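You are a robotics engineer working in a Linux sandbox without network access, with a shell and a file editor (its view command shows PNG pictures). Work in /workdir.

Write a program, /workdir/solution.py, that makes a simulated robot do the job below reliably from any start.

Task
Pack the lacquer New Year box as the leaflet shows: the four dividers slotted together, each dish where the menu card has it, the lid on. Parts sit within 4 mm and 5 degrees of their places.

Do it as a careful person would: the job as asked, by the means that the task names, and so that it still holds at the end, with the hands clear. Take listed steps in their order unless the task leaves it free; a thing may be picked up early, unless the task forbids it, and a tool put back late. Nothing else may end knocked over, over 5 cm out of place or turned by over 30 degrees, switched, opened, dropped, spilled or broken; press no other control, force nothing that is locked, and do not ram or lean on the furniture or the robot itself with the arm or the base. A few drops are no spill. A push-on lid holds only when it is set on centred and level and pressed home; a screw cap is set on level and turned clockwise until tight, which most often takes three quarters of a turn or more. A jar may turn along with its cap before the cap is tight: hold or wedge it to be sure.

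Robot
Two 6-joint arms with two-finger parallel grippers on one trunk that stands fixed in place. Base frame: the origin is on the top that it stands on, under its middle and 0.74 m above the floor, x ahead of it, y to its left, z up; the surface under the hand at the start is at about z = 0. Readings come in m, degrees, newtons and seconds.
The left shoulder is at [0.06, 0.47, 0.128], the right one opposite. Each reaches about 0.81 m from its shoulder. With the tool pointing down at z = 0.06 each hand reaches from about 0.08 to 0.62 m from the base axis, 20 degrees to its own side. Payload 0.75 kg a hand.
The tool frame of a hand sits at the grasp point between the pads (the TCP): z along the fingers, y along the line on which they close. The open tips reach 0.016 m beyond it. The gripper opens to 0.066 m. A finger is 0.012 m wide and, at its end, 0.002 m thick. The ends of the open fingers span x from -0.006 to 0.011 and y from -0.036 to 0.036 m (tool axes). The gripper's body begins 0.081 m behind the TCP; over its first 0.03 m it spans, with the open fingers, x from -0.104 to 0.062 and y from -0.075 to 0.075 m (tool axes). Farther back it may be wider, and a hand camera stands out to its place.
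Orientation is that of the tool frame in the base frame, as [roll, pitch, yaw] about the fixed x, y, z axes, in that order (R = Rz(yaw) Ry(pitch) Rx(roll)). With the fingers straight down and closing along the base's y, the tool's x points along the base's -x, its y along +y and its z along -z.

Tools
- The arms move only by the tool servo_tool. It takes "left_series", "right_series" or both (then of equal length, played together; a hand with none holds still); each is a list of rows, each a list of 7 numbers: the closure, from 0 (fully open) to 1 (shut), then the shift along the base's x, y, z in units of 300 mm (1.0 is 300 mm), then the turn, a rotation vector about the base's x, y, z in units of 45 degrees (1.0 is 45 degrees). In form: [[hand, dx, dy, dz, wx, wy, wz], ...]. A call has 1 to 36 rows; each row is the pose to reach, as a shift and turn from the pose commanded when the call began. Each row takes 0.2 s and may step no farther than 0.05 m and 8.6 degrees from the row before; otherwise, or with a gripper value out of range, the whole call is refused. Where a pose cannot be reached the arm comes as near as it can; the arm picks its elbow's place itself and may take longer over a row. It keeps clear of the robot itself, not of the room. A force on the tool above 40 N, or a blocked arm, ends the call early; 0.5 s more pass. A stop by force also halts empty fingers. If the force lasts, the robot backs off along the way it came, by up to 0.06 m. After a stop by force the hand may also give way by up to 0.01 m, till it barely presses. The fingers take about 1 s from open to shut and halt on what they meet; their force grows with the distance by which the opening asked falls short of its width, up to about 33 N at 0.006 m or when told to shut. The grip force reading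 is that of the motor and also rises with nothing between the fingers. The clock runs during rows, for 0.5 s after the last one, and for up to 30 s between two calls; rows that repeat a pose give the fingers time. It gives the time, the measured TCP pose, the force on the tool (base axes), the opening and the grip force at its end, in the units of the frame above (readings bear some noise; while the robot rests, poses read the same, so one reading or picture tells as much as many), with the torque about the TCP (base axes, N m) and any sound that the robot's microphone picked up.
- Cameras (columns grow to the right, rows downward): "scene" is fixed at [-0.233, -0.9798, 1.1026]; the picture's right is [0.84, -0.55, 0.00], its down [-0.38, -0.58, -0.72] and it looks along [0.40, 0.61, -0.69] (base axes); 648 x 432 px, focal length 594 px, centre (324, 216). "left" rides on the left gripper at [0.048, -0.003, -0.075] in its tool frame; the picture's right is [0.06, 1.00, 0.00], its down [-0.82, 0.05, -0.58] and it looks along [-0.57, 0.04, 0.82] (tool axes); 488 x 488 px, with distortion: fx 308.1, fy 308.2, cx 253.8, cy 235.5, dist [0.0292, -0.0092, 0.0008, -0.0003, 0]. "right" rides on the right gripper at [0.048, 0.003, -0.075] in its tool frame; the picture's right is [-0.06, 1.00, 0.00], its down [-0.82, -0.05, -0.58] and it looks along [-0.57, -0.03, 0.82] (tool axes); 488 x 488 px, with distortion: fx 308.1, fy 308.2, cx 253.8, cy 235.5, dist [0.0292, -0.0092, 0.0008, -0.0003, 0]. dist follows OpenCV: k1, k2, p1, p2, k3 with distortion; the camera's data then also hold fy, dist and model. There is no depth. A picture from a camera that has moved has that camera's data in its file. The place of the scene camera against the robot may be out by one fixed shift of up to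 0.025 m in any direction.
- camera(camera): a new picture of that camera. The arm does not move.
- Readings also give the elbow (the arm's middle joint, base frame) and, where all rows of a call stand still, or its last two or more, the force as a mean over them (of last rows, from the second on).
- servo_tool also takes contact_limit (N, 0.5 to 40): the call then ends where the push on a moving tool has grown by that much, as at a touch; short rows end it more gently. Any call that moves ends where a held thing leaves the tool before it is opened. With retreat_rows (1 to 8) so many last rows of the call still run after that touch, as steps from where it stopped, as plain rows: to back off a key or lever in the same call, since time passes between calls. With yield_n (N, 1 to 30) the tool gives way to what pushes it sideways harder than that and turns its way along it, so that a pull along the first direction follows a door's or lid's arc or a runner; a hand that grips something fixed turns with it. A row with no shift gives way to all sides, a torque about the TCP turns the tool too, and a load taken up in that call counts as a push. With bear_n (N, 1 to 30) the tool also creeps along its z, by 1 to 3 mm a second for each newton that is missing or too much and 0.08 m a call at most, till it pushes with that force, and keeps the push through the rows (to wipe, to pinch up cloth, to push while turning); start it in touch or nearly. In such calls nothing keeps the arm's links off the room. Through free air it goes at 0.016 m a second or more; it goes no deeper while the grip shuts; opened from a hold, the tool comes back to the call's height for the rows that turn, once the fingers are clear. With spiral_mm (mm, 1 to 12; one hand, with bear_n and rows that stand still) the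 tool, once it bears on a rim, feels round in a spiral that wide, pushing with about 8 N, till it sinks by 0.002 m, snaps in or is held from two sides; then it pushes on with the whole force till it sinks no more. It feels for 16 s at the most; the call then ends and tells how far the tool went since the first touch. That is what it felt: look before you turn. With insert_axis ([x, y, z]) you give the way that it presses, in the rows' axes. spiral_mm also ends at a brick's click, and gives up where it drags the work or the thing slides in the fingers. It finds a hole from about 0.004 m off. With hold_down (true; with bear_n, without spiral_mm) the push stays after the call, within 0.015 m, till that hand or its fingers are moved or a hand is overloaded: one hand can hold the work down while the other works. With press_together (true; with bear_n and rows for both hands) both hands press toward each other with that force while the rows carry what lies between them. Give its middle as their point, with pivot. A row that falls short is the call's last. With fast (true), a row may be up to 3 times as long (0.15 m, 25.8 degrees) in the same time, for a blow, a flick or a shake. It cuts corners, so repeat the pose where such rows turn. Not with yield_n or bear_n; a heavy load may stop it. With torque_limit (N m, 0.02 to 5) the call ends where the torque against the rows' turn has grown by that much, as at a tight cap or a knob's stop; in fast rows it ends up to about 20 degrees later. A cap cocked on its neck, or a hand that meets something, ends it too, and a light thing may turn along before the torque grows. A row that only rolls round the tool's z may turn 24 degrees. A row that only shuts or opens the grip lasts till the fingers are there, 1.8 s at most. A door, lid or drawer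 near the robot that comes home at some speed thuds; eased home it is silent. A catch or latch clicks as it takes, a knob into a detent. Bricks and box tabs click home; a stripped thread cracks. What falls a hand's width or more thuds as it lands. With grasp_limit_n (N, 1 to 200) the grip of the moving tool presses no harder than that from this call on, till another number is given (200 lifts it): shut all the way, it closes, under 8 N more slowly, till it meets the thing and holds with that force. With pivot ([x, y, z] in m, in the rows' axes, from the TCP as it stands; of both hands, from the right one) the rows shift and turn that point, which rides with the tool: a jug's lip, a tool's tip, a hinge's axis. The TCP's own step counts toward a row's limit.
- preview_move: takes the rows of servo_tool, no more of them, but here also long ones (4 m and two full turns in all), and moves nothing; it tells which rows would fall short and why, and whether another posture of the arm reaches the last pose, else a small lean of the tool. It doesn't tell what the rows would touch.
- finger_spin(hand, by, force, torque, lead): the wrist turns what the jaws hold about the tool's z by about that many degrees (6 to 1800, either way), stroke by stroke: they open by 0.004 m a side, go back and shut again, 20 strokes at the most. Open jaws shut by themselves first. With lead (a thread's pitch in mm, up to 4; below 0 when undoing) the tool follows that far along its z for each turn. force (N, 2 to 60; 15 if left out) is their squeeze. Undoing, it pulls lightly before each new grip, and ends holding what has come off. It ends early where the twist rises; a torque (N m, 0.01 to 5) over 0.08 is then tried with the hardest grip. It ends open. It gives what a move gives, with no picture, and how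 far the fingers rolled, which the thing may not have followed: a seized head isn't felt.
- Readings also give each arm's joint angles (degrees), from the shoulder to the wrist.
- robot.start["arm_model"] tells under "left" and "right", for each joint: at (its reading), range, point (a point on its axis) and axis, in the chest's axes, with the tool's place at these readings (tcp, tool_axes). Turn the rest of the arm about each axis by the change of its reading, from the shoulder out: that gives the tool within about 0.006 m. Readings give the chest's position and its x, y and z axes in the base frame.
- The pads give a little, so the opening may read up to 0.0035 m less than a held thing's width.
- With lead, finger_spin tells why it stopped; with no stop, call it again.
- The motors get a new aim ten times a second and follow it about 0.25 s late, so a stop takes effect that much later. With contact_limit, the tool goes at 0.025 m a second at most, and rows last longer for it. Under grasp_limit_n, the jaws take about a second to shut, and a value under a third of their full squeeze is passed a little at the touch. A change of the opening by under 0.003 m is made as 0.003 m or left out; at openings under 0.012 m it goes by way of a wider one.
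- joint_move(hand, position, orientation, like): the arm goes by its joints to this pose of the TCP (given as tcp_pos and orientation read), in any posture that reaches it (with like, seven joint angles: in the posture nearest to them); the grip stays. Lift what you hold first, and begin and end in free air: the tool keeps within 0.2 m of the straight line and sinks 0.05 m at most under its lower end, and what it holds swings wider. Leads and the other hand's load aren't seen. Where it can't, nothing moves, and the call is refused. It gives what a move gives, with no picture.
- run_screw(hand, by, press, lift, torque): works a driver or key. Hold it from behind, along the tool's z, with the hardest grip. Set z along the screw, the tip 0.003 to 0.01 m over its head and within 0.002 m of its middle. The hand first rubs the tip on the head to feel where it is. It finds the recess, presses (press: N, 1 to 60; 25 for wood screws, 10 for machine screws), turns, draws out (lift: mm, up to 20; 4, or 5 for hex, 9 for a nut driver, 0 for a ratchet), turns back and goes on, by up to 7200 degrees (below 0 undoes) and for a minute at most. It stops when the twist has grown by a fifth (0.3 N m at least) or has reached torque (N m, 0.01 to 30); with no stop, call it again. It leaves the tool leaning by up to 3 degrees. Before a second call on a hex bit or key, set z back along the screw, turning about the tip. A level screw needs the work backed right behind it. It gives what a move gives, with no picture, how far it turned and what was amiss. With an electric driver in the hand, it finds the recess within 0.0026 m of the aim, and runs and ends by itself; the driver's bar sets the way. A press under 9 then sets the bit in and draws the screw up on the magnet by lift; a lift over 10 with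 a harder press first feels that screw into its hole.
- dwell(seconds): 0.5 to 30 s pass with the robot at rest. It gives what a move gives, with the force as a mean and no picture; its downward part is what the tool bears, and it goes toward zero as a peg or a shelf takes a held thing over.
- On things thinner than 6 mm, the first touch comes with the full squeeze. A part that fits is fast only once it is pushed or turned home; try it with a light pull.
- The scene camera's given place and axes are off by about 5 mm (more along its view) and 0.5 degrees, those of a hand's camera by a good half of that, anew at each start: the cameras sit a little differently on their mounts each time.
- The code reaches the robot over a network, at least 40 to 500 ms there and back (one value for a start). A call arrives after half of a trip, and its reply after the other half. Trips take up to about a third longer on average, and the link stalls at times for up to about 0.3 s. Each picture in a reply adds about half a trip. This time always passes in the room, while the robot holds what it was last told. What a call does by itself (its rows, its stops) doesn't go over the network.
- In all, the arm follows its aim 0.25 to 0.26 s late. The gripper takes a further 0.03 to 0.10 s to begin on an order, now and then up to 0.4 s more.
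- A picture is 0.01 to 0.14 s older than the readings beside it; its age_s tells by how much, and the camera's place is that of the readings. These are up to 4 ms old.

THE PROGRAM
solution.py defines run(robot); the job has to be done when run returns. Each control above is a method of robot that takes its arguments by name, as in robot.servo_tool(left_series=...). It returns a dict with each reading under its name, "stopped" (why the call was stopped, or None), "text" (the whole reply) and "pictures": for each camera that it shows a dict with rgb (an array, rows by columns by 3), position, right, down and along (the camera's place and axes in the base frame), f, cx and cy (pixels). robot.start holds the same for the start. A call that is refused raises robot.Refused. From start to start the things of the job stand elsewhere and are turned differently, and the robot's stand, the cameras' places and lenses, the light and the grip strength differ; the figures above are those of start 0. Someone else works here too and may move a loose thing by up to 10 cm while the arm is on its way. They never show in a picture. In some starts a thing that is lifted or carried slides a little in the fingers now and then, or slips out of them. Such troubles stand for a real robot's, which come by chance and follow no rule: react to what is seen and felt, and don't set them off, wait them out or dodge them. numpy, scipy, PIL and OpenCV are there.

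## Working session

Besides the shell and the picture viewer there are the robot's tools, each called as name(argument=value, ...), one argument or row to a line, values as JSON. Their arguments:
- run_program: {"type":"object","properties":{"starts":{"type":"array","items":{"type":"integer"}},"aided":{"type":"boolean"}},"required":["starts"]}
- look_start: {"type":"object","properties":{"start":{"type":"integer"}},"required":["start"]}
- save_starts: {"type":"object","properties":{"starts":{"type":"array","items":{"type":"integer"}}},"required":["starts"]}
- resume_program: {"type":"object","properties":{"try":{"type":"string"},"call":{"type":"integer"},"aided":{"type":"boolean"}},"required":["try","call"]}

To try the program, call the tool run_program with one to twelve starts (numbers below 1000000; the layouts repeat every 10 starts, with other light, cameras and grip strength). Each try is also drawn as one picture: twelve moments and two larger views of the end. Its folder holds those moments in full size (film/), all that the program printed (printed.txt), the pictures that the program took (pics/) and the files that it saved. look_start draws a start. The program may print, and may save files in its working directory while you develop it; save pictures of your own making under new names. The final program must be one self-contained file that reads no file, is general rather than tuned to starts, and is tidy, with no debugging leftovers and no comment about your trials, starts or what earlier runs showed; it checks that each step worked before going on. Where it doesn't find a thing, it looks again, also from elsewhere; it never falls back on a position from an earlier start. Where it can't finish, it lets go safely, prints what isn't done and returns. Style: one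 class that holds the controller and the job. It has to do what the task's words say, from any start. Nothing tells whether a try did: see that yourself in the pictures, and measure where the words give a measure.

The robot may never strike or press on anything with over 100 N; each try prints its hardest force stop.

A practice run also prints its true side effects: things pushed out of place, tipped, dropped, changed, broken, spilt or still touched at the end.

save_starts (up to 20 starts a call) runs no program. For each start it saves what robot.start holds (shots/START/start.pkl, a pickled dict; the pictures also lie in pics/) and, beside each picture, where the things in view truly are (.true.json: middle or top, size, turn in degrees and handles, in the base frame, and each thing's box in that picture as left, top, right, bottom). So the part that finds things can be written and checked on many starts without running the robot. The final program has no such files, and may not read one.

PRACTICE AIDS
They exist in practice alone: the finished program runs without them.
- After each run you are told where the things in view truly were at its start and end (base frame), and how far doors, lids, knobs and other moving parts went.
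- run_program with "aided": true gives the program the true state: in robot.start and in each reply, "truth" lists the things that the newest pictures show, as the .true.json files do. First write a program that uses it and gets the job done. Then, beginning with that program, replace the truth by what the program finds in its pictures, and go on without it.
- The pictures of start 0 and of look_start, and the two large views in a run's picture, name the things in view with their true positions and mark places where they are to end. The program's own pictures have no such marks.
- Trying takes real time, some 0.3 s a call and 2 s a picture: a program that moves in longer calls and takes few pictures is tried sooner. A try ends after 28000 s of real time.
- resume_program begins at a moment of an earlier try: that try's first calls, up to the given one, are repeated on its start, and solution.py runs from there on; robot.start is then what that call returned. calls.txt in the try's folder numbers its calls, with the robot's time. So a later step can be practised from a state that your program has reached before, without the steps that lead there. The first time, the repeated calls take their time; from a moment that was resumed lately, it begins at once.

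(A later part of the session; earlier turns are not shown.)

run_program(
  starts=[90,91,92,93,94,95,96,97,98,99],
  aided=false,
)

```text
start 90: the program ran to its end; ended at 1143 s after 834 calls; force stops 0; side effects: none; picture: runs/033_start90/film.png
truly, at the start (base frame, m): lacquer box middle [0.39, -0.14, 0.026], turned -83.0 degrees; gold divider middle [0.118, -0.308, 0.017], turned -63.0 degrees; black divider middle [0.172, -0.281, 0.017], turned -63.0 degrees; gold divider middle [0.145, -0.294, 0.017], turned -63.0 degrees; black divider middle [0.199, -0.267, 0.017], turned -63.0 degrees; bean dish middle [0.351, 0.03, 0.019], turned -87.0 degrees; chestnut dish middle [0.242, 0.242, 0.019], turned -28.0 degrees; pea dish middle [0.482, 0.114, 0.019], turned -2.0 degrees; fish cake dish middle [0.21, -0.08, 0.019], turned -3.0 degrees; prawn dish middle [0.453, 0.201, 0.019], turned 78.0 degrees; omelette dish middle [0.158, 0.117, 0.019], turned 112.0 degrees; lotus root dish middle [0.369, 0.208, 0.019], turned -171.0 degrees; roe dish middle [0.239, 0.039, 0.019], turned -161.0 degrees; lacquer lid middle [0.454, -0.435, 0.018], turned -81.0 degrees; divider rack middle [0.158, -0.287, 0.008], turned -63.0 degrees; leaflet middle [0.641, -0.069, 0.133], turned -91.0 degrees
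truly, at the end (base frame, m): lacquer box middle [0.393, -0.138, 0.026], turned -83.0 degrees; gold divider middle [0.427, -0.134, 0.018], turned -83.0 degrees; black divider middle [0.389, -0.104, 0.018], turned -173.0 degrees; gold divider middle [0.359, -0.142, 0.018], turned -83.0 degrees; black divider middle [0.397, -0.172, 0.018], turned -172.0 degrees; bean dish middle [0.316, -0.079, 0.025], turned -11.0 degrees; chestnut dish middle [0.325, -0.146, 0.025], turned 33.0 degrees; pea dish middle [0.336, -0.212, 0.025], turned 57.0 degrees; fish cake dish middle [0.385, -0.072, 0.025], turned -23.0 degrees; prawn dish middle [0.394, -0.137, 0.025], turned 64.0 degrees; omelette dish middle [0.403, -0.206, 0.025], turned -7.0 degrees; lotus root dish middle [0.461, -0.128, 0.025], turned 144.0 degrees; roe dish middle [0.469, -0.197, 0.025], turned 94.0 degrees; lacquer lid middle [0.393, -0.137, 0.064], turned -83.0 degrees; spinner nut middle [0.237, 0.45, 0.013], turned -90.0 degrees; oil cup middle [0.307, 0.49, 0.015], turned -90.0 degrees

start 91: the program ran to its end; ended at 1503 s after 1027 calls; force stops 0; side effects: none; picture: runs/033_start91/film.png
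truly, at the start (base frame, m): lacquer box middle [0.357, -0.151, 0.026], turned -108.0 degrees; gold divider middle [0.203, -0.424, 0.017], turned -102.0 degrees; black divider middle [0.262, -0.437, 0.017], turned -102.0 degrees; gold divider middle [0.233, -0.43, 0.017], turned -102.0 degrees; black divider middle [0.291, -0.443, 0.017], turned -102.0 degrees; bean dish middle [0.34, 0.022, 0.019], turned -88.0 degrees; chestnut dish middle [0.215, 0.229, 0.019], turned -71.0 degrees; pea dish middle [0.467, 0.127, 0.019], turned 6.0 degrees; fish cake dish middle [0.156, -0.027, 0.019], turned 37.0 degrees; prawn dish middle [0.447, 0.241, 0.019], turned 54.0 degrees; omelette dish middle [0.248, 0.032, 0.019], turned 76.0 degrees; kelp dish middle [0.435, 0.05, 0.019], turned 158.0 degrees; lotus root dish middle [0.362, 0.242, 0.019], turned 165.0 degrees; roe dish middle [0.247, 0.137, 0.019], turned -111.0 degrees; lacquer lid middle [0.457, -0.421, 0.018], turned -93.0 degrees; leaflet middle [0.617, 0.009, 0.133], turned -93.0 degrees
truly, at the end (base frame, m): lacquer box middle [0.359, -0.149, 0.026], turned -108.0 degrees; gold divider middle [0.392, -0.159, 0.018], turned 72.0 degrees; black divider middle [0.37, -0.116, 0.018], turned 162.0 degrees; gold divider middle [0.327, -0.138, 0.018], turned -108.0 degrees; black divider middle [0.349, -0.181, 0.018], turned 162.0 degrees; chestnut dish middle [0.295, -0.127, 0.025], turned -29.0 degrees; pea dish middle [0.274, -0.191, 0.025], turned 51.0 degrees; fish cake dish middle [0.381, -0.083, 0.025], turned -8.0 degrees; prawn dish middle [0.361, -0.149, 0.025], turned 24.0 degrees; omelette dish middle [0.339, -0.214, 0.025], turned -44.0 degrees; kelp dish middle [0.445, -0.104, 0.025], turned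 112.0 degrees; lotus root dish middle [0.424, -0.168, 0.025], turned 75.0 degrees; roe dish middle [0.405, -0.234, 0.025], turned 99.0 degrees; lacquer lid middle [0.36, -0.149, 0.064], turned -108.0 degrees; divider rack middle [0.248, -0.434, 0.008], turned -102.0 degrees; spinner nut middle [0.237, 0.45, 0.013], turned -90.0 degrees

start 92: the program ran to its end; ended at 1269 s after 1105 calls; force stops 0; side effects: none; picture: runs/033_start92/film.png
truly, at the start (base frame, m): lacquer box middle [0.387, -0.134, 0.026], turned -78.0 degrees; gold divider middle [0.188, -0.426, 0.017], turned -95.0 degrees; black divider middle [0.248, -0.431, 0.017], turned -95.0 degrees; gold divider middle [0.218, -0.429, 0.017], turned -95.0 degrees; black divider middle [0.278, -0.434, 0.017], turned -95.0 degrees; bean dish middle [0.34, 0.034, 0.019], turned -101.0 degrees; chestnut dish middle [0.25, 0.229, 0.019], turned -88.0 degrees; pea dish middle [0.448, 0.12, 0.019], turned -26.0 degrees; fish cake dish middle [0.213, 0.04, 0.019], turned 4.0 degrees; prawn dish middle [0.423, 0.214, 0.019], turned 81.0 degrees; omelette dish middle [0.18, 0.113, 0.019], turned 77.0 degrees; kelp dish middle [0.48, 0.041, 0.019], turned 141.0 degrees; lotus root dish middle [0.341, 0.214, 0.019], turned -145.0 degrees; roe dish middle [0.318, 0.119, 0.019], turned -142.0 degrees; lacquer lid middle [0.445, -0.441, 0.018], turned -89.0 degrees; leaflet middle [0.641, -0.054, 0.133], turned -91.0 degrees
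truly, at the end (base frame, m): lacquer box middle [0.389, -0.132, 0.026], turned -78.0 degrees; gold divider middle [0.423, -0.125, 0.018], turned -78.0 degrees; black divider middle [0.382, -0.099, 0.018], turned -168.0 degrees; gold divider middle [0.356, -0.139, 0.018], turned -78.0 degrees; black divider middle [0.396, -0.165, 0.018], turned -168.0 degrees; bean dish middle [0.309, -0.08, 0.025], turned -26.0 degrees; chestnut dish middle [0.324, -0.146, 0.025], turned -27.0 degrees; pea dish middle [0.338, -0.213, 0.025], turned 49.0 degrees; fish cake dish middle [0.376, -0.065, 0.025], turned -17.0 degrees; prawn dish middle [0.389, -0.132, 0.025], turned 52.0 degrees; omelette dish middle [0.403, -0.198, 0.025], turned -24.0 degrees; kelp dish middle [0.44, -0.051, 0.025], turned 95.0 degrees; lotus root dish middle [0.455, -0.118, 0.025], turned 168.0 degrees; roe dish middle [0.47, -0.183, 0.025], turned 83.0 degrees; lacquer lid middle [0.389, -0.132, 0.064], turned -78.0 degrees; divider rack middle [0.232, -0.43, 0.008], turned -95.0 degrees

start 93: the program ran to its end; ended at 1141 s after 809 calls; force stops 0; side effects: none; picture: runs/033_start93/film.png
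truly, at the start (base frame, m): lacquer box middle [0.329, -0.163, 0.026], turned -80.0 degrees; gold divider middle [0.194, -0.443, 0.017], turned -81.0 degrees; black divider middle [0.254, -0.434, 0.017], turned -81.0 degrees; gold divider middle [0.224, -0.438, 0.017], turned -81.0 degrees; black divider middle [0.283, -0.429, 0.017], turned -81.0 degrees; bean dish middle [0.354, 0.048, 0.019], turned -74.0 degrees; chestnut dish middle [0.173, 0.148, 0.019], turned -31.0 degrees; pea dish middle [0.436, 0.117, 0.019], turned -5.0 degrees; fish cake dish middle [0.204, 0.008, 0.019], turned 65.0 degrees; prawn dish middle [0.421, 0.193, 0.019], turned 81.0 degrees; omelette dish middle [0.272, 0.084, 0.019], turned 93.0 degrees; kelp dish middle [0.433, 0.02, 0.019], turned 155.0 degrees; lotus root dish middle [0.256, 0.156, 0.019], turned -158.0 degrees; roe dish middle [0.347, 0.125, 0.019], turned -130.0 degrees; lacquer lid middle [0.45, -0.441, 0.018], turned -98.0 degrees; leaflet middle [0.603, 0.039, 0.133], turned -82.0 degrees
truly, at the end (base frame, m): lacquer box middle [0.33, -0.162, 0.026], turned -79.0 degrees; gold divider middle [0.364, -0.156, 0.018], turned 101.0 degrees; black divider middle [0.324, -0.129, 0.018], turned -170.0 degrees; gold divider middle [0.297, -0.168, 0.018], turned -79.0 degrees; black divider middle [0.337, -0.195, 0.018], turned -170.0 degrees; bean dish middle [0.252, -0.108, 0.025], turned 17.0 degrees; pea dish middle [0.276, -0.243, 0.025], turned 158.0 degrees; fish cake dish middle [0.319, -0.094, 0.025], turned 48.0 degrees; prawn dish middle [0.331, -0.163, 0.025], turned 36.0 degrees; omelette dish middle [0.344, -0.229, 0.025], turned -13.0 degrees; kelp dish middle [0.385, -0.083, 0.025], turned 156.0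 degrees; lotus root dish middle [0.397, -0.149, 0.025], turned 174.0 degrees; roe dish middle [0.41, -0.216, 0.025], turned 95.0 degrees; lacquer lid middle [0.331, -0.163, 0.064], turned -79.0 degrees; divider rack middle [0.239, -0.436, 0.008], turned -81.0 degrees; spinner nut middle [0.237, 0.45, 0.013], turned -90.0 degrees

start 94: the program ran to its end; ended at 1132 s after 884 calls; force stops 0; side effects: none; picture: runs/033_start94/film.png
truly, at the start (base frame, m): lacquer box middle [0.32, -0.134, 0.026], turned -93.0 degrees; gold divider middle [0.194, -0.446, 0.017], turned -81.0 degrees; black divider middle [0.253, -0.437, 0.017], turned -81.0 degrees; gold divider middle [0.224, -0.442, 0.017], turned -81.0 degrees; black divider middle [0.283, -0.433, 0.017], turned -81.0 degrees; bean dish middle [0.347, 0.031, 0.019], turned -96.0 degrees; chestnut dish middle [0.146, 0.208, 0.019], turned -67.0 degrees; pea dish middle [0.433, 0.117, 0.019], turned -4.0 degrees; fish cake dish middle [0.142, -0.018, 0.019], turned -2.0 degrees; prawn dish middle [0.527, 0.218, 0.019], turned 99.0 degrees; omelette dish middle [0.166, 0.084, 0.019], turned 139.0 degrees; kelp dish middle [0.43, 0.037, 0.019], turned 141.0 degrees; lotus root dish middle [0.256, 0.178, 0.019], turned -166.0 degrees; roe dish middle [0.334, 0.108, 0.019], turned -133.0 degrees; lacquer lid middle [0.46, -0.458, 0.018], turned -88.0 degrees; leaflet middle [0.622, -0.049, 0.133], turned -84.0 degrees
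truly, at the end (base frame, m): lacquer box middle [0.32, -0.133, 0.026], turned -93.0 degrees; gold divider middle [0.354, -0.134, 0.018], turned 87.0 degrees; black divider middle [0.322, -0.099, 0.018], turned 177.0 degrees; gold divider middle [0.287, -0.131, 0.018], turned -93.0 degrees; black divider middle [0.319, -0.167, 0.018], turned 177.0 degrees; bean dish middle [0.256, -0.061, 0.025], turned -37.0 degrees; chestnut dish middle [0.254, -0.13, 0.025], turned -9.0 degrees; pea dish middle [0.251, -0.197, 0.025], turned -144.0 degrees; fish cake dish middle [0.325, -0.065, 0.025], turned -34.0 degrees; prawn dish middle [0.321, -0.133, 0.025], turned 63.0 degrees; omelette dish middle [0.318, -0.2, 0.025], turned 19.0 degrees; kelp dish middle [0.392, -0.068, 0.025], turned -172.0 degrees; lotus root dish middle [0.389, -0.136, 0.025], turned 165.0 degrees; roe dish middle [0.385, -0.205, 0.025], turned 94.0 degrees; lacquer lid middle [0.321, -0.133, 0.064], turned -93.0 degrees; divider rack middle [0.238, -0.44, 0.008], turned -81.0 degrees

start 95: the program ran to its end; ended at 1268 s after 1005 calls; force stops 0; side effects: none; picture: runs/033_start95/film.png
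truly, at the start (base frame, m): lacquer box middle [0.343, -0.124, 0.026], turned -84.0 degrees; gold divider middle [0.177, -0.374, 0.017], turned -87.0 degrees; black divider middle [0.237, -0.37, 0.017], turned -87.0 degrees; gold divider middle [0.207, -0.372, 0.017], turned -87.0 degrees; black divider middle [0.267, -0.369, 0.017], turned -87.0 degrees; bean dish middle [0.34, 0.043, 0.019], turned -62.0 degrees; chestnut dish middle [0.231, 0.231, 0.019], turned -54.0 degrees; pea dish middle [0.443, 0.139, 0.019], turned -5.0 degrees; fish cake dish middle [0.154, -0.052, 0.019], turned -3.0 degrees; prawn dish middle [0.472, 0.235, 0.019], turned 101.0 degrees; omelette dish middle [0.21, 0.049, 0.019], turned 90.0 degrees; kelp dish middle [0.425, 0.054, 0.019], turned 165.0 degrees; lotus root dish middle [0.26, 0.127, 0.019], turned 158.0 degrees; roe dish middle [0.36, 0.142, 0.019], turned -155.0 degrees; lacquer lid middle [0.451, -0.441, 0.018], turned -80.0 degrees; leaflet middle [0.612, -0.029, 0.133], turned -83.0 degrees
truly, at the end (base frame, m): lacquer box middle [0.345, -0.124, 0.026], turned -83.0 degrees; gold divider middle [0.379, -0.12, 0.018], turned 97.0 degrees; black divider middle [0.342, -0.09, 0.018], turned -174.0 degrees; gold divider middle [0.312, -0.128, 0.018], turned -84.0 degrees; black divider middle [0.349, -0.157, 0.018], turned -174.0 degrees; bean dish middle [0.271, -0.064, 0.025], turned -3.0 degrees; chestnut dish middle [0.278, -0.131, 0.025], turned 6.0 degrees; pea dish middle [0.286, -0.199, 0.025], turned -111.0 degrees; fish cake dish middle [0.339, -0.055, 0.025], turned -33.0 degrees; prawn dish middle [0.346, -0.124, 0.025], turned 108.0 degrees; omelette dish middle [0.354, -0.192, 0.025], turned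 -30.0 degrees; kelp dish middle [0.405, -0.049, 0.025], turned 150.0 degrees; lotus root dish middle [0.414, -0.117, 0.025], turned 143.0 degrees; roe dish middle [0.422, -0.183, 0.025], turned 69.0 degrees; lacquer lid middle [0.345, -0.124, 0.064], turned -84.0 degrees; divider rack middle [0.223, -0.371, 0.008], turned -87.0 degrees

start 96: the program ran to its end; ended at 1361 s after 963 calls; force stops 0; side effects: none; picture: runs/033_start96/film.png
truly, at the start (base frame, m): lacquer box middle [0.324, -0.166, 0.026], turned -81.0 degrees; gold divider middle [0.209, -0.421, 0.017], turned -88.0 degrees; black divider middle [0.269, -0.42, 0.017], turned -88.0 degrees; gold divider middle [0.239, -0.421, 0.017], turned -88.0 degrees; black divider middle [0.299, -0.419, 0.017], turned -88.0 degrees; bean dish middle [0.354, 0.03, 0.019], turned -77.0 degrees; chestnut dish middle [0.208, 0.219, 0.019], turned -88.0 degrees; pea dish middle [0.432, 0.141, 0.019], turned -3.0 degrees; fish cake dish middle [0.23, 0.019, 0.019], turned 24.0 degrees; prawn dish middle [0.432, 0.217, 0.019], turned 64.0 degrees; omelette dish middle [0.144, 0.049, 0.019], turned 146.0 degrees; kelp dish middle [0.426, 0.016, 0.019], turned 162.0 degrees; lotus root dish middle [0.309, 0.229, 0.019], turned 153.0 degrees; roe dish middle [0.279, 0.111, 0.019], turned -110.0 degrees; lacquer lid middle [0.46, -0.452, 0.018], turned -93.0 degrees; leaflet middle [0.597, 0.01, 0.133], turned -86.0 degrees
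truly, at the end (base frame, m): lacquer box middle [0.324, -0.166, 0.026], turned -81.0 degrees; gold divider middle [0.357, -0.161, 0.018], turned -81.0 degrees; black divider middle [0.319, -0.133, 0.018], turned -172.0 degrees; gold divider middle [0.29, -0.171, 0.018], turned -81.0 degrees; black divider middle [0.329, -0.2, 0.018], turned -172.0 degrees; bean dish middle [0.246, -0.11, 0.025], turned 13.0 degrees; chestnut dish middle [0.257, -0.176, 0.025], turned -13.0 degrees; pea dish middle [0.268, -0.243, 0.025], turned -123.0 degrees; fish cake dish middle [0.313, -0.099, 0.025], turned 9.0 degrees; prawn dish middle [0.325, -0.166, 0.025], turned -41.0 degrees; omelette dish middle [0.335, -0.233, 0.025], turned 25.0 degrees; kelp dish middle [0.38, -0.088, 0.025], turned 133.0 degrees; lotus root dish middle [0.39, -0.155, 0.025], turned 90.0 degrees; roe dish middle [0.401, -0.223, 0.025], turned 146.0 degrees; lacquer lid middle [0.324, -0.166, 0.064], turned -81.0 degrees; divider rack middle [0.254, -0.42, 0.008], turned -88.0 degrees

start 97: the program ran to its end; ended at 168 s after 74 calls; force stops 0; side effects: none; picture: runs/033_start97/film.png
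truly, at the start (base frame, m): lacquer box middle [0.31, -0.148, 0.026], turned -76.0 degrees; gold divider middle [0.209, -0.41, 0.017], turned -109.0 degrees; black divider middle [0.266, -0.43, 0.017], turned -109.0 degrees; gold divider middle [0.238, -0.42, 0.017], turned -109.0 degrees; black divider middle [0.294, -0.439, 0.017], turned -109.0 degrees; bean dish middle [0.342, 0.023, 0.019], turned -79.0 degrees; chestnut dish middle [0.249, 0.213, 0.019], turned -73.0 degrees; pea dish middle [0.442, 0.136, 0.019], turned -21.0 degrees; fish cake dish middle [0.253, 0.029, 0.019], turned 29.0 degrees; prawn dish middle [0.421, 0.249, 0.019], turned 58.0 degrees; omelette dish middle [0.16, 0.068, 0.019], turned 88.0 degrees; kelp dish middle [0.463, 0.041, 0.019], turned 157.0 degrees; lotus root dish middle [0.333, 0.234, 0.019], turned -148.0 degrees; roe dish middle [0.343, 0.141, 0.019], turned -152.0 degrees; lacquer lid middle [0.46, -0.415, 0.018], turned -90.0 degrees; leaflet middle [0.609, -0.008, 0.133], turned -91.0 degrees
truly, at the end (base frame, m): lacquer box middle [0.31, -0.148, 0.026], turned -76.0 degrees; gold divider middle [0.209, -0.41, 0.017], turned -109.0 degrees; black divider middle [0.266, -0.43, 0.017], turned -109.0 degrees; gold divider middle [0.238, -0.42, 0.017], turned -109.0 degrees; black divider middle [0.294, -0.439, 0.017], turned -109.0 degrees; bean dish middle [0.342, 0.023, 0.019], turned -79.0 degrees; chestnut dish middle [0.249, 0.213, 0.019], turned -73.0 degrees; pea dish middle [0.442, 0.136, 0.019], turned -21.0 degrees; fish cake dish middle [0.253, 0.029, 0.019], turned 29.0 degrees; prawn dish middle [0.421, 0.249, 0.019], turned 58.0 degrees; omelette dish middle [0.16, 0.068, 0.019], turned 88.0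 degrees; kelp dish middle [0.463, 0.041, 0.019], turned 157.0 degrees; lotus root dish middle [0.333, 0.234, 0.019], turned -148.0 degrees; roe dish middle [0.343, 0.141, 0.019], turned -152.0 degrees; lacquer lid middle [0.46, -0.415, 0.018], turned -90.0 degrees; divider rack middle [0.252, -0.425, 0.008], turned -109.0 degrees
Stopped: the right arm could not be calibrated. Not done: find the box and the lid, read the menu card, fit divider 1, fit divider 2, fit divider 3, fit divider 4, fill cell 3 of the menu card, fill cell 2 of the menu card, fill cell 1 of the menu card, fill cell 6 of the menu card, fill cell 5 of the menu card, fill cell 4 of the menu card, fill cell 9 of the menu card, fill cell 8 of the menu card, fill cell 7 of the menu card, check the dishes, put the lid on.

start 98: the program ran to its end; ended at 1405 s after 987 calls; force stops 0; side effects: none; picture: runs/033_start98/film.png
truly, at the start (base frame, m): lacquer box middle [0.38, -0.263, 0.026], turned -102.0 degrees; gold divider middle [0.194, -0.506, 0.017], turned -110.0 degrees; black divider middle [0.251, -0.526, 0.017], turned -110.0 degrees; gold divider middle [0.223, -0.516, 0.017], turned -110.0 degrees; black divider middle [0.279, -0.536, 0.017], turned -110.0 degrees; bean dish middle [0.359, -0.053, 0.019], turned -82.0 degrees; chestnut dish middle [0.152, 0.095, 0.019], turned -75.0 degrees; pea dish middle [0.438, 0.021, 0.019], turned -22.0 degrees; fish cake dish middle [0.172, -0.097, 0.019], turned 16.0 degrees; prawn dish middle [0.43, 0.143, 0.019], turned 87.0 degrees; omelette dish middle [0.269, 0.061, 0.019], turned 114.0 degrees; kelp dish middle [0.444, -0.069, 0.019], turned 170.0 degrees; lotus root dish middle [0.325, 0.154, 0.019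], turned -173.0 degrees; roe dish middle [0.347, 0.036, 0.019], turned -129.0 degrees; lacquer lid middle [0.452, -0.51, 0.018], turned -90.0 degrees; leaflet middle [0.625, -0.163, 0.133], turned -92.0 degrees
truly, at the end (base frame, m): lacquer box middle [0.381, -0.263, 0.026], turned -102.0 degrees; gold divider middle [0.415, -0.269, 0.018], turned 79.0 degrees; black divider middle [0.388, -0.229, 0.018], turned 169.0 degrees; gold divider middle [0.348, -0.255, 0.018], turned -101.0 degrees; black divider middle [0.375, -0.295, 0.018], turned 169.0 degrees; bean dish middle [0.327, -0.183, 0.025], turned -6.0 degrees; chestnut dish middle [0.315, -0.25, 0.025], turned -30.0 degrees; pea dish middle [0.302, -0.315, 0.025], turned 157.0 degrees; prawn dish middle [0.382, -0.261, 0.025], turned 22.0 degrees; omelette dish middle [0.368, -0.328, 0.025], turned -5.0 degrees; kelp dish middle [0.462, -0.21, 0.025], turned 155.0 degrees; lotus root dish middle [0.447, -0.275, 0.025], turned 138.0 degrees; lacquer lid middle [0.381, -0.262, 0.064], turned -102.0 degrees; spinner nut middle [0.237, 0.35, 0.013], turned -90.0 degrees; oil cup middle [0.307, 0.39, 0.015], turned -90.0 degrees; shaft collar middle [0.237, 0.43, 0.006], turned -90.0 degrees

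start 99: the program ran to its end; ended at 1162 s after 891 calls; force stops 0; side effects: none; picture: runs/033_start99/film.png
truly, at the start (base frame, m): lacquer box middle [0.392, -0.146, 0.026], turned -103.0 degrees; gold divider middle [0.182, -0.447, 0.017], turned -91.0 degrees; black divider middle [0.242, -0.448, 0.017], turned -91.0 degrees; gold divider middle [0.212, -0.447, 0.017], turned -91.0 degrees; black divider middle [0.272, -0.448, 0.017], turned -91.0 degrees; bean dish middle [0.337, 0.029, 0.019], turned -98.0 degrees; chestnut dish middle [0.273, 0.242, 0.019], turned -75.0 degrees; pea dish middle [0.427, 0.133, 0.019], turned -10.0 degrees; fish cake dish middle [0.175, -0.057, 0.019], turned 61.0 degrees; prawn dish middle [0.427, 0.257, 0.019], turned 67.0 degrees; omelette dish middle [0.18, 0.114, 0.019], turned 111.0 degrees; kelp dish middle [0.47, 0.038, 0.019], turned 166.0 degrees; lotus root dish middle [0.348, 0.235, 0.019], turned -176.0 degrees; roe dish middle [0.292, 0.158, 0.019], turned -126.0 degrees; lacquer lid middle [0.442, -0.446, 0.018], turned -87.0 degrees; leaflet middle [0.64, -0.063, 0.133], turned -88.0 degrees
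truly, at the end (base frame, m): lacquer box middle [0.392, -0.146, 0.026], turned -103.0 degrees; gold divider middle [0.425, -0.153, 0.018], turned 77.0 degrees; black divider middle [0.399, -0.113, 0.018], turned 167.0 degrees; gold divider middle [0.359, -0.139, 0.018], turned -103.0 degrees; black divider middle [0.385, -0.179, 0.018], turned 167.0 degrees; bean dish middle [0.341, -0.066, 0.025], turned -38.0 degrees; chestnut dish middle [0.325, -0.132, 0.025], turned -46.0 degrees; pea dish middle [0.311, -0.198, 0.025], turned -100.0 degrees; fish cake dish middle [0.407, -0.081, 0.025], turned 16.0 degrees; prawn dish middle [0.393, -0.147, 0.025], turned 37.0 degrees; omelette dish middle [0.378, -0.213, 0.025], turned -24.0 degrees; kelp dish middle [0.473, -0.094, 0.025], turned 91.0 degrees; lotus root dish middle [0.458, -0.161, 0.025], turned 109.0 degrees; roe dish middle [0.444, -0.227, 0.025], turned 85.0 degrees; lacquer lid middle [0.392, -0.147, 0.064], turned -103.0 degrees; divider rack middle [0.226, -0.447, 0.008], turned -91.0 degrees
```

```bash
cd /workdir; ls runs/033_start97 runs/033_start97/pics | head -60; cat runs/033_start97/printed.txt | cut -c1-200; cat rel.py
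```

```text
runs/033_start97:
calls.txt
film
film.png
pics
printed.txt
solution.py

runs/033_start97/pics:
000_left.json
000_left.png
000_right.json
000_right.png
000_scene.json
000_scene.png
003_right.json
003_right.png
006_right.json
006_right.png
008_right.json
008_right.png
011_right.json
011_right.png
014_right.json
014_right.png
016_right.json
016_right.png
019_right.json
019_right.png
022_right.json
022_right.png
024_right.json
024_right.png
027_right.json
027_right.png
030_right.json
030_right.png
032_right.json
032_right.png
035_right.json
035_right.png
038_right.json
038_right.png
040_right.json
040_right.png
043_right.json
043_right.png
046_right.json
046_right.png
048_right.json
048_right.png
051_right.json
051_right.png
054_right.json
054_right.png
056_right.json
056_right.png
059_right.json
059_right.png
062_right.json
Stopped: the right arm could not be calibrated. Not done: find the box and the lid, read the menu card, fit divider 1, fit divider 2, fit divider 3, fit divider 4, fill cell 3 of the menu card, fill c
"""end state of aided runs relative to the box"""
from dv import *
import re
for D in sys.argv[1:]:
    t=open(D+'/out.txt').read(); L=loadrun(D); T={}
    for s in L['shots']:
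        for x in s['truth'] or []:
            if 'divider' not in x['name']: T[x['name']]=x
    B=T['lacquer box']; M=inverse(flat(*B['centre'][:2],0,B['yaw']+90)); menu=L['state']['menu']
    e=[np.linalg.norm(apply(M,T[n+' dish']['centre'])[:2]-c[:2])*1e3 for n,c in zip(menu,CELLS)]
    l=T['lacquer lid']; m=re.findall(r'MARK (\d+) .* (\d+) t=',t)[-1]
    print(D[-2:],'steps',m,'dishes',np.round(e,1),'lid',apply(M,l['centre'])*1e3,l['yaw']-B['yaw'],l['tilt'],'| replaced',len(re.findall(r'plan .* (\[.*\]) \1',t)))
```

View /workdir/runs/033_start97/film.png

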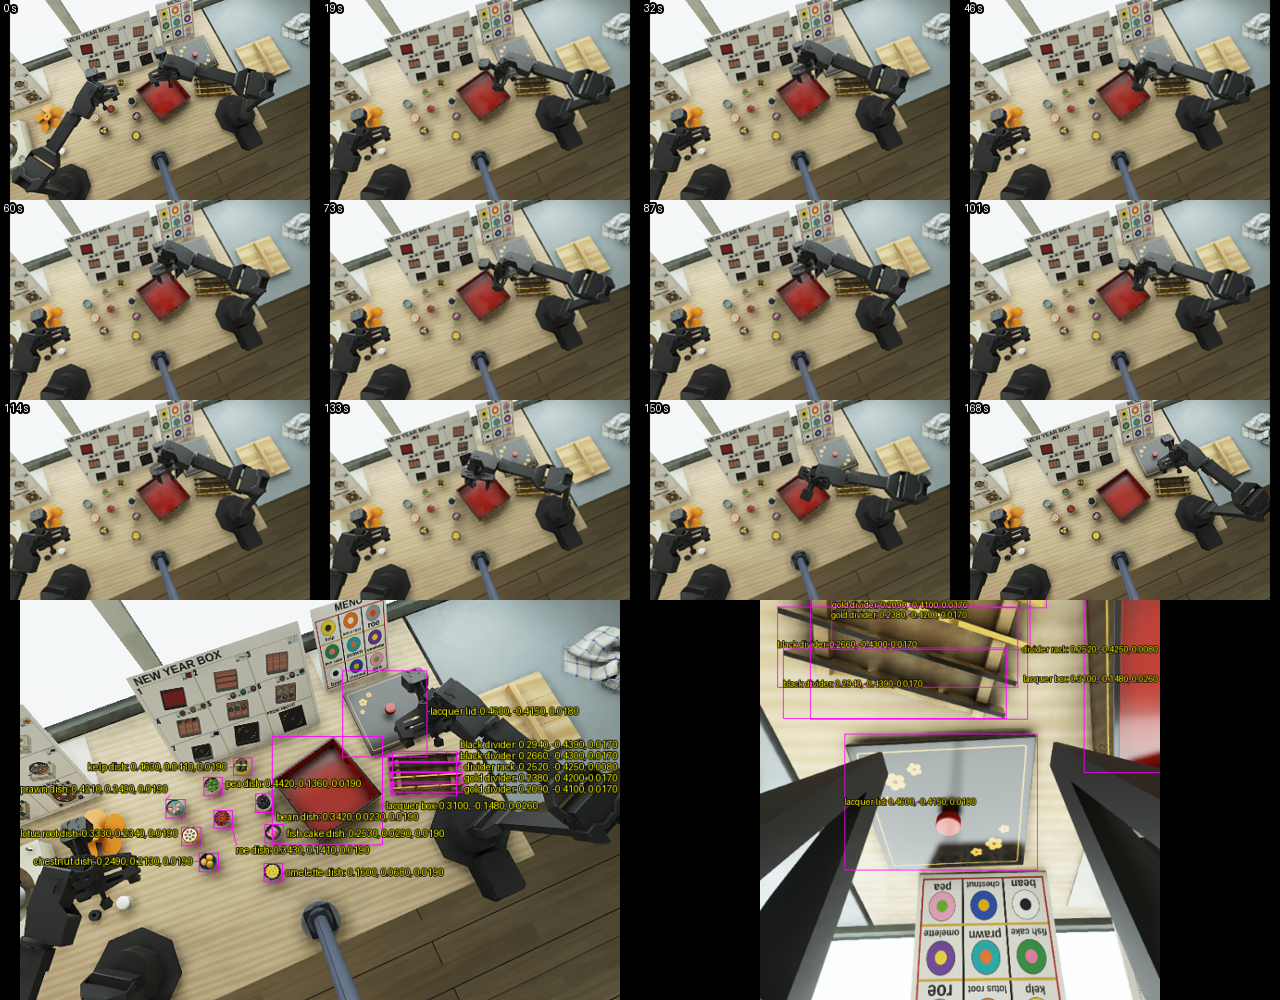

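```bash
cd /workdir; cat mont.py; ls runs/033_start97/pics/*_right.png | wc -l; cat runs/033_start97/calls.txt | head -12 | cut -c1-200; python3 - <<'P'
import cv2,glob,numpy as np
fs=sorted(glob.glob('runs/033_start97/pics/*_right.png'))
print([f[-13:-10] for f in fs])
fs=fs[1:4]+fs[-9:]
im=[cv2.putText(cv2.resize(cv2.imread(f),(366,366)),f[-13:-10],(5,20),0,.7,(0,255,0),2) for f in fs]
cv2.imwrite('/tmp/m.png',np.vstack([np.hstack(im[i:i+4]) for i in range(0,12,4)]))
P
```

```text
import sys,cv2,numpy as np
def mont(files,out,cols=3,scale=1,flip=True,label=True):
    ims=[]
    for f in files:
        im=cv2.imread(f) if isinstance(f,str) else f
        if flip and im.shape[0]==im.shape[1]: im=im[::-1,::-1].copy()
        if scale!=1: im=cv2.resize(im,None,fx=scale,fy=scale,interpolation=cv2.INTER_CUBIC if scale>1 else cv2.INTER_AREA)
        if label and isinstance(f,str): cv2.putText(im,f.split('/')[-1][:-4],(3,14),0,0.45,(255,0,255),1)
        ims.append(im)
    H=max(i.shape[0] for i in ims);W=max(i.shape[1] for i in ims)
    rows=(len(ims)+cols-1)//cols
    M=np.zeros((rows*H,cols*W,3),np.uint8)
    for k,i in enumerate(ims): M[k//cols*H:k//cols*H+i.shape[0],k%cols*W:k%cols*W+i.shape[1]]=i
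    cv2.imwrite(out,M)
if __name__=='__main__':
    mont(sys.argv[4:],sys.argv[1],int(sys.argv[2]),float(sys.argv[3]))
37
1 2.8 s servo_tool
2 4.3 s servo_tool
3 4.5 s camera
4 10.4 s servo_tool
5 10.6 s camera
6 13.4 s servo_tool
7 13.6 s camera
8 18.6 s servo_tool
9 18.8 s camera
10 24.1 s servo_tool
11 24.3 s camera
12 28.7 s servo_tool
['000', '003', '006', '008', '011', '014', '016', '019', '022', '024', '027', '030', '032', '035', '038', '040', '043', '046', '048', '051', '054', '056', '059', '062', '064', '067', '069', '072', '074', '077', '079', '082', '084', '087', '089', '092', '094']
```

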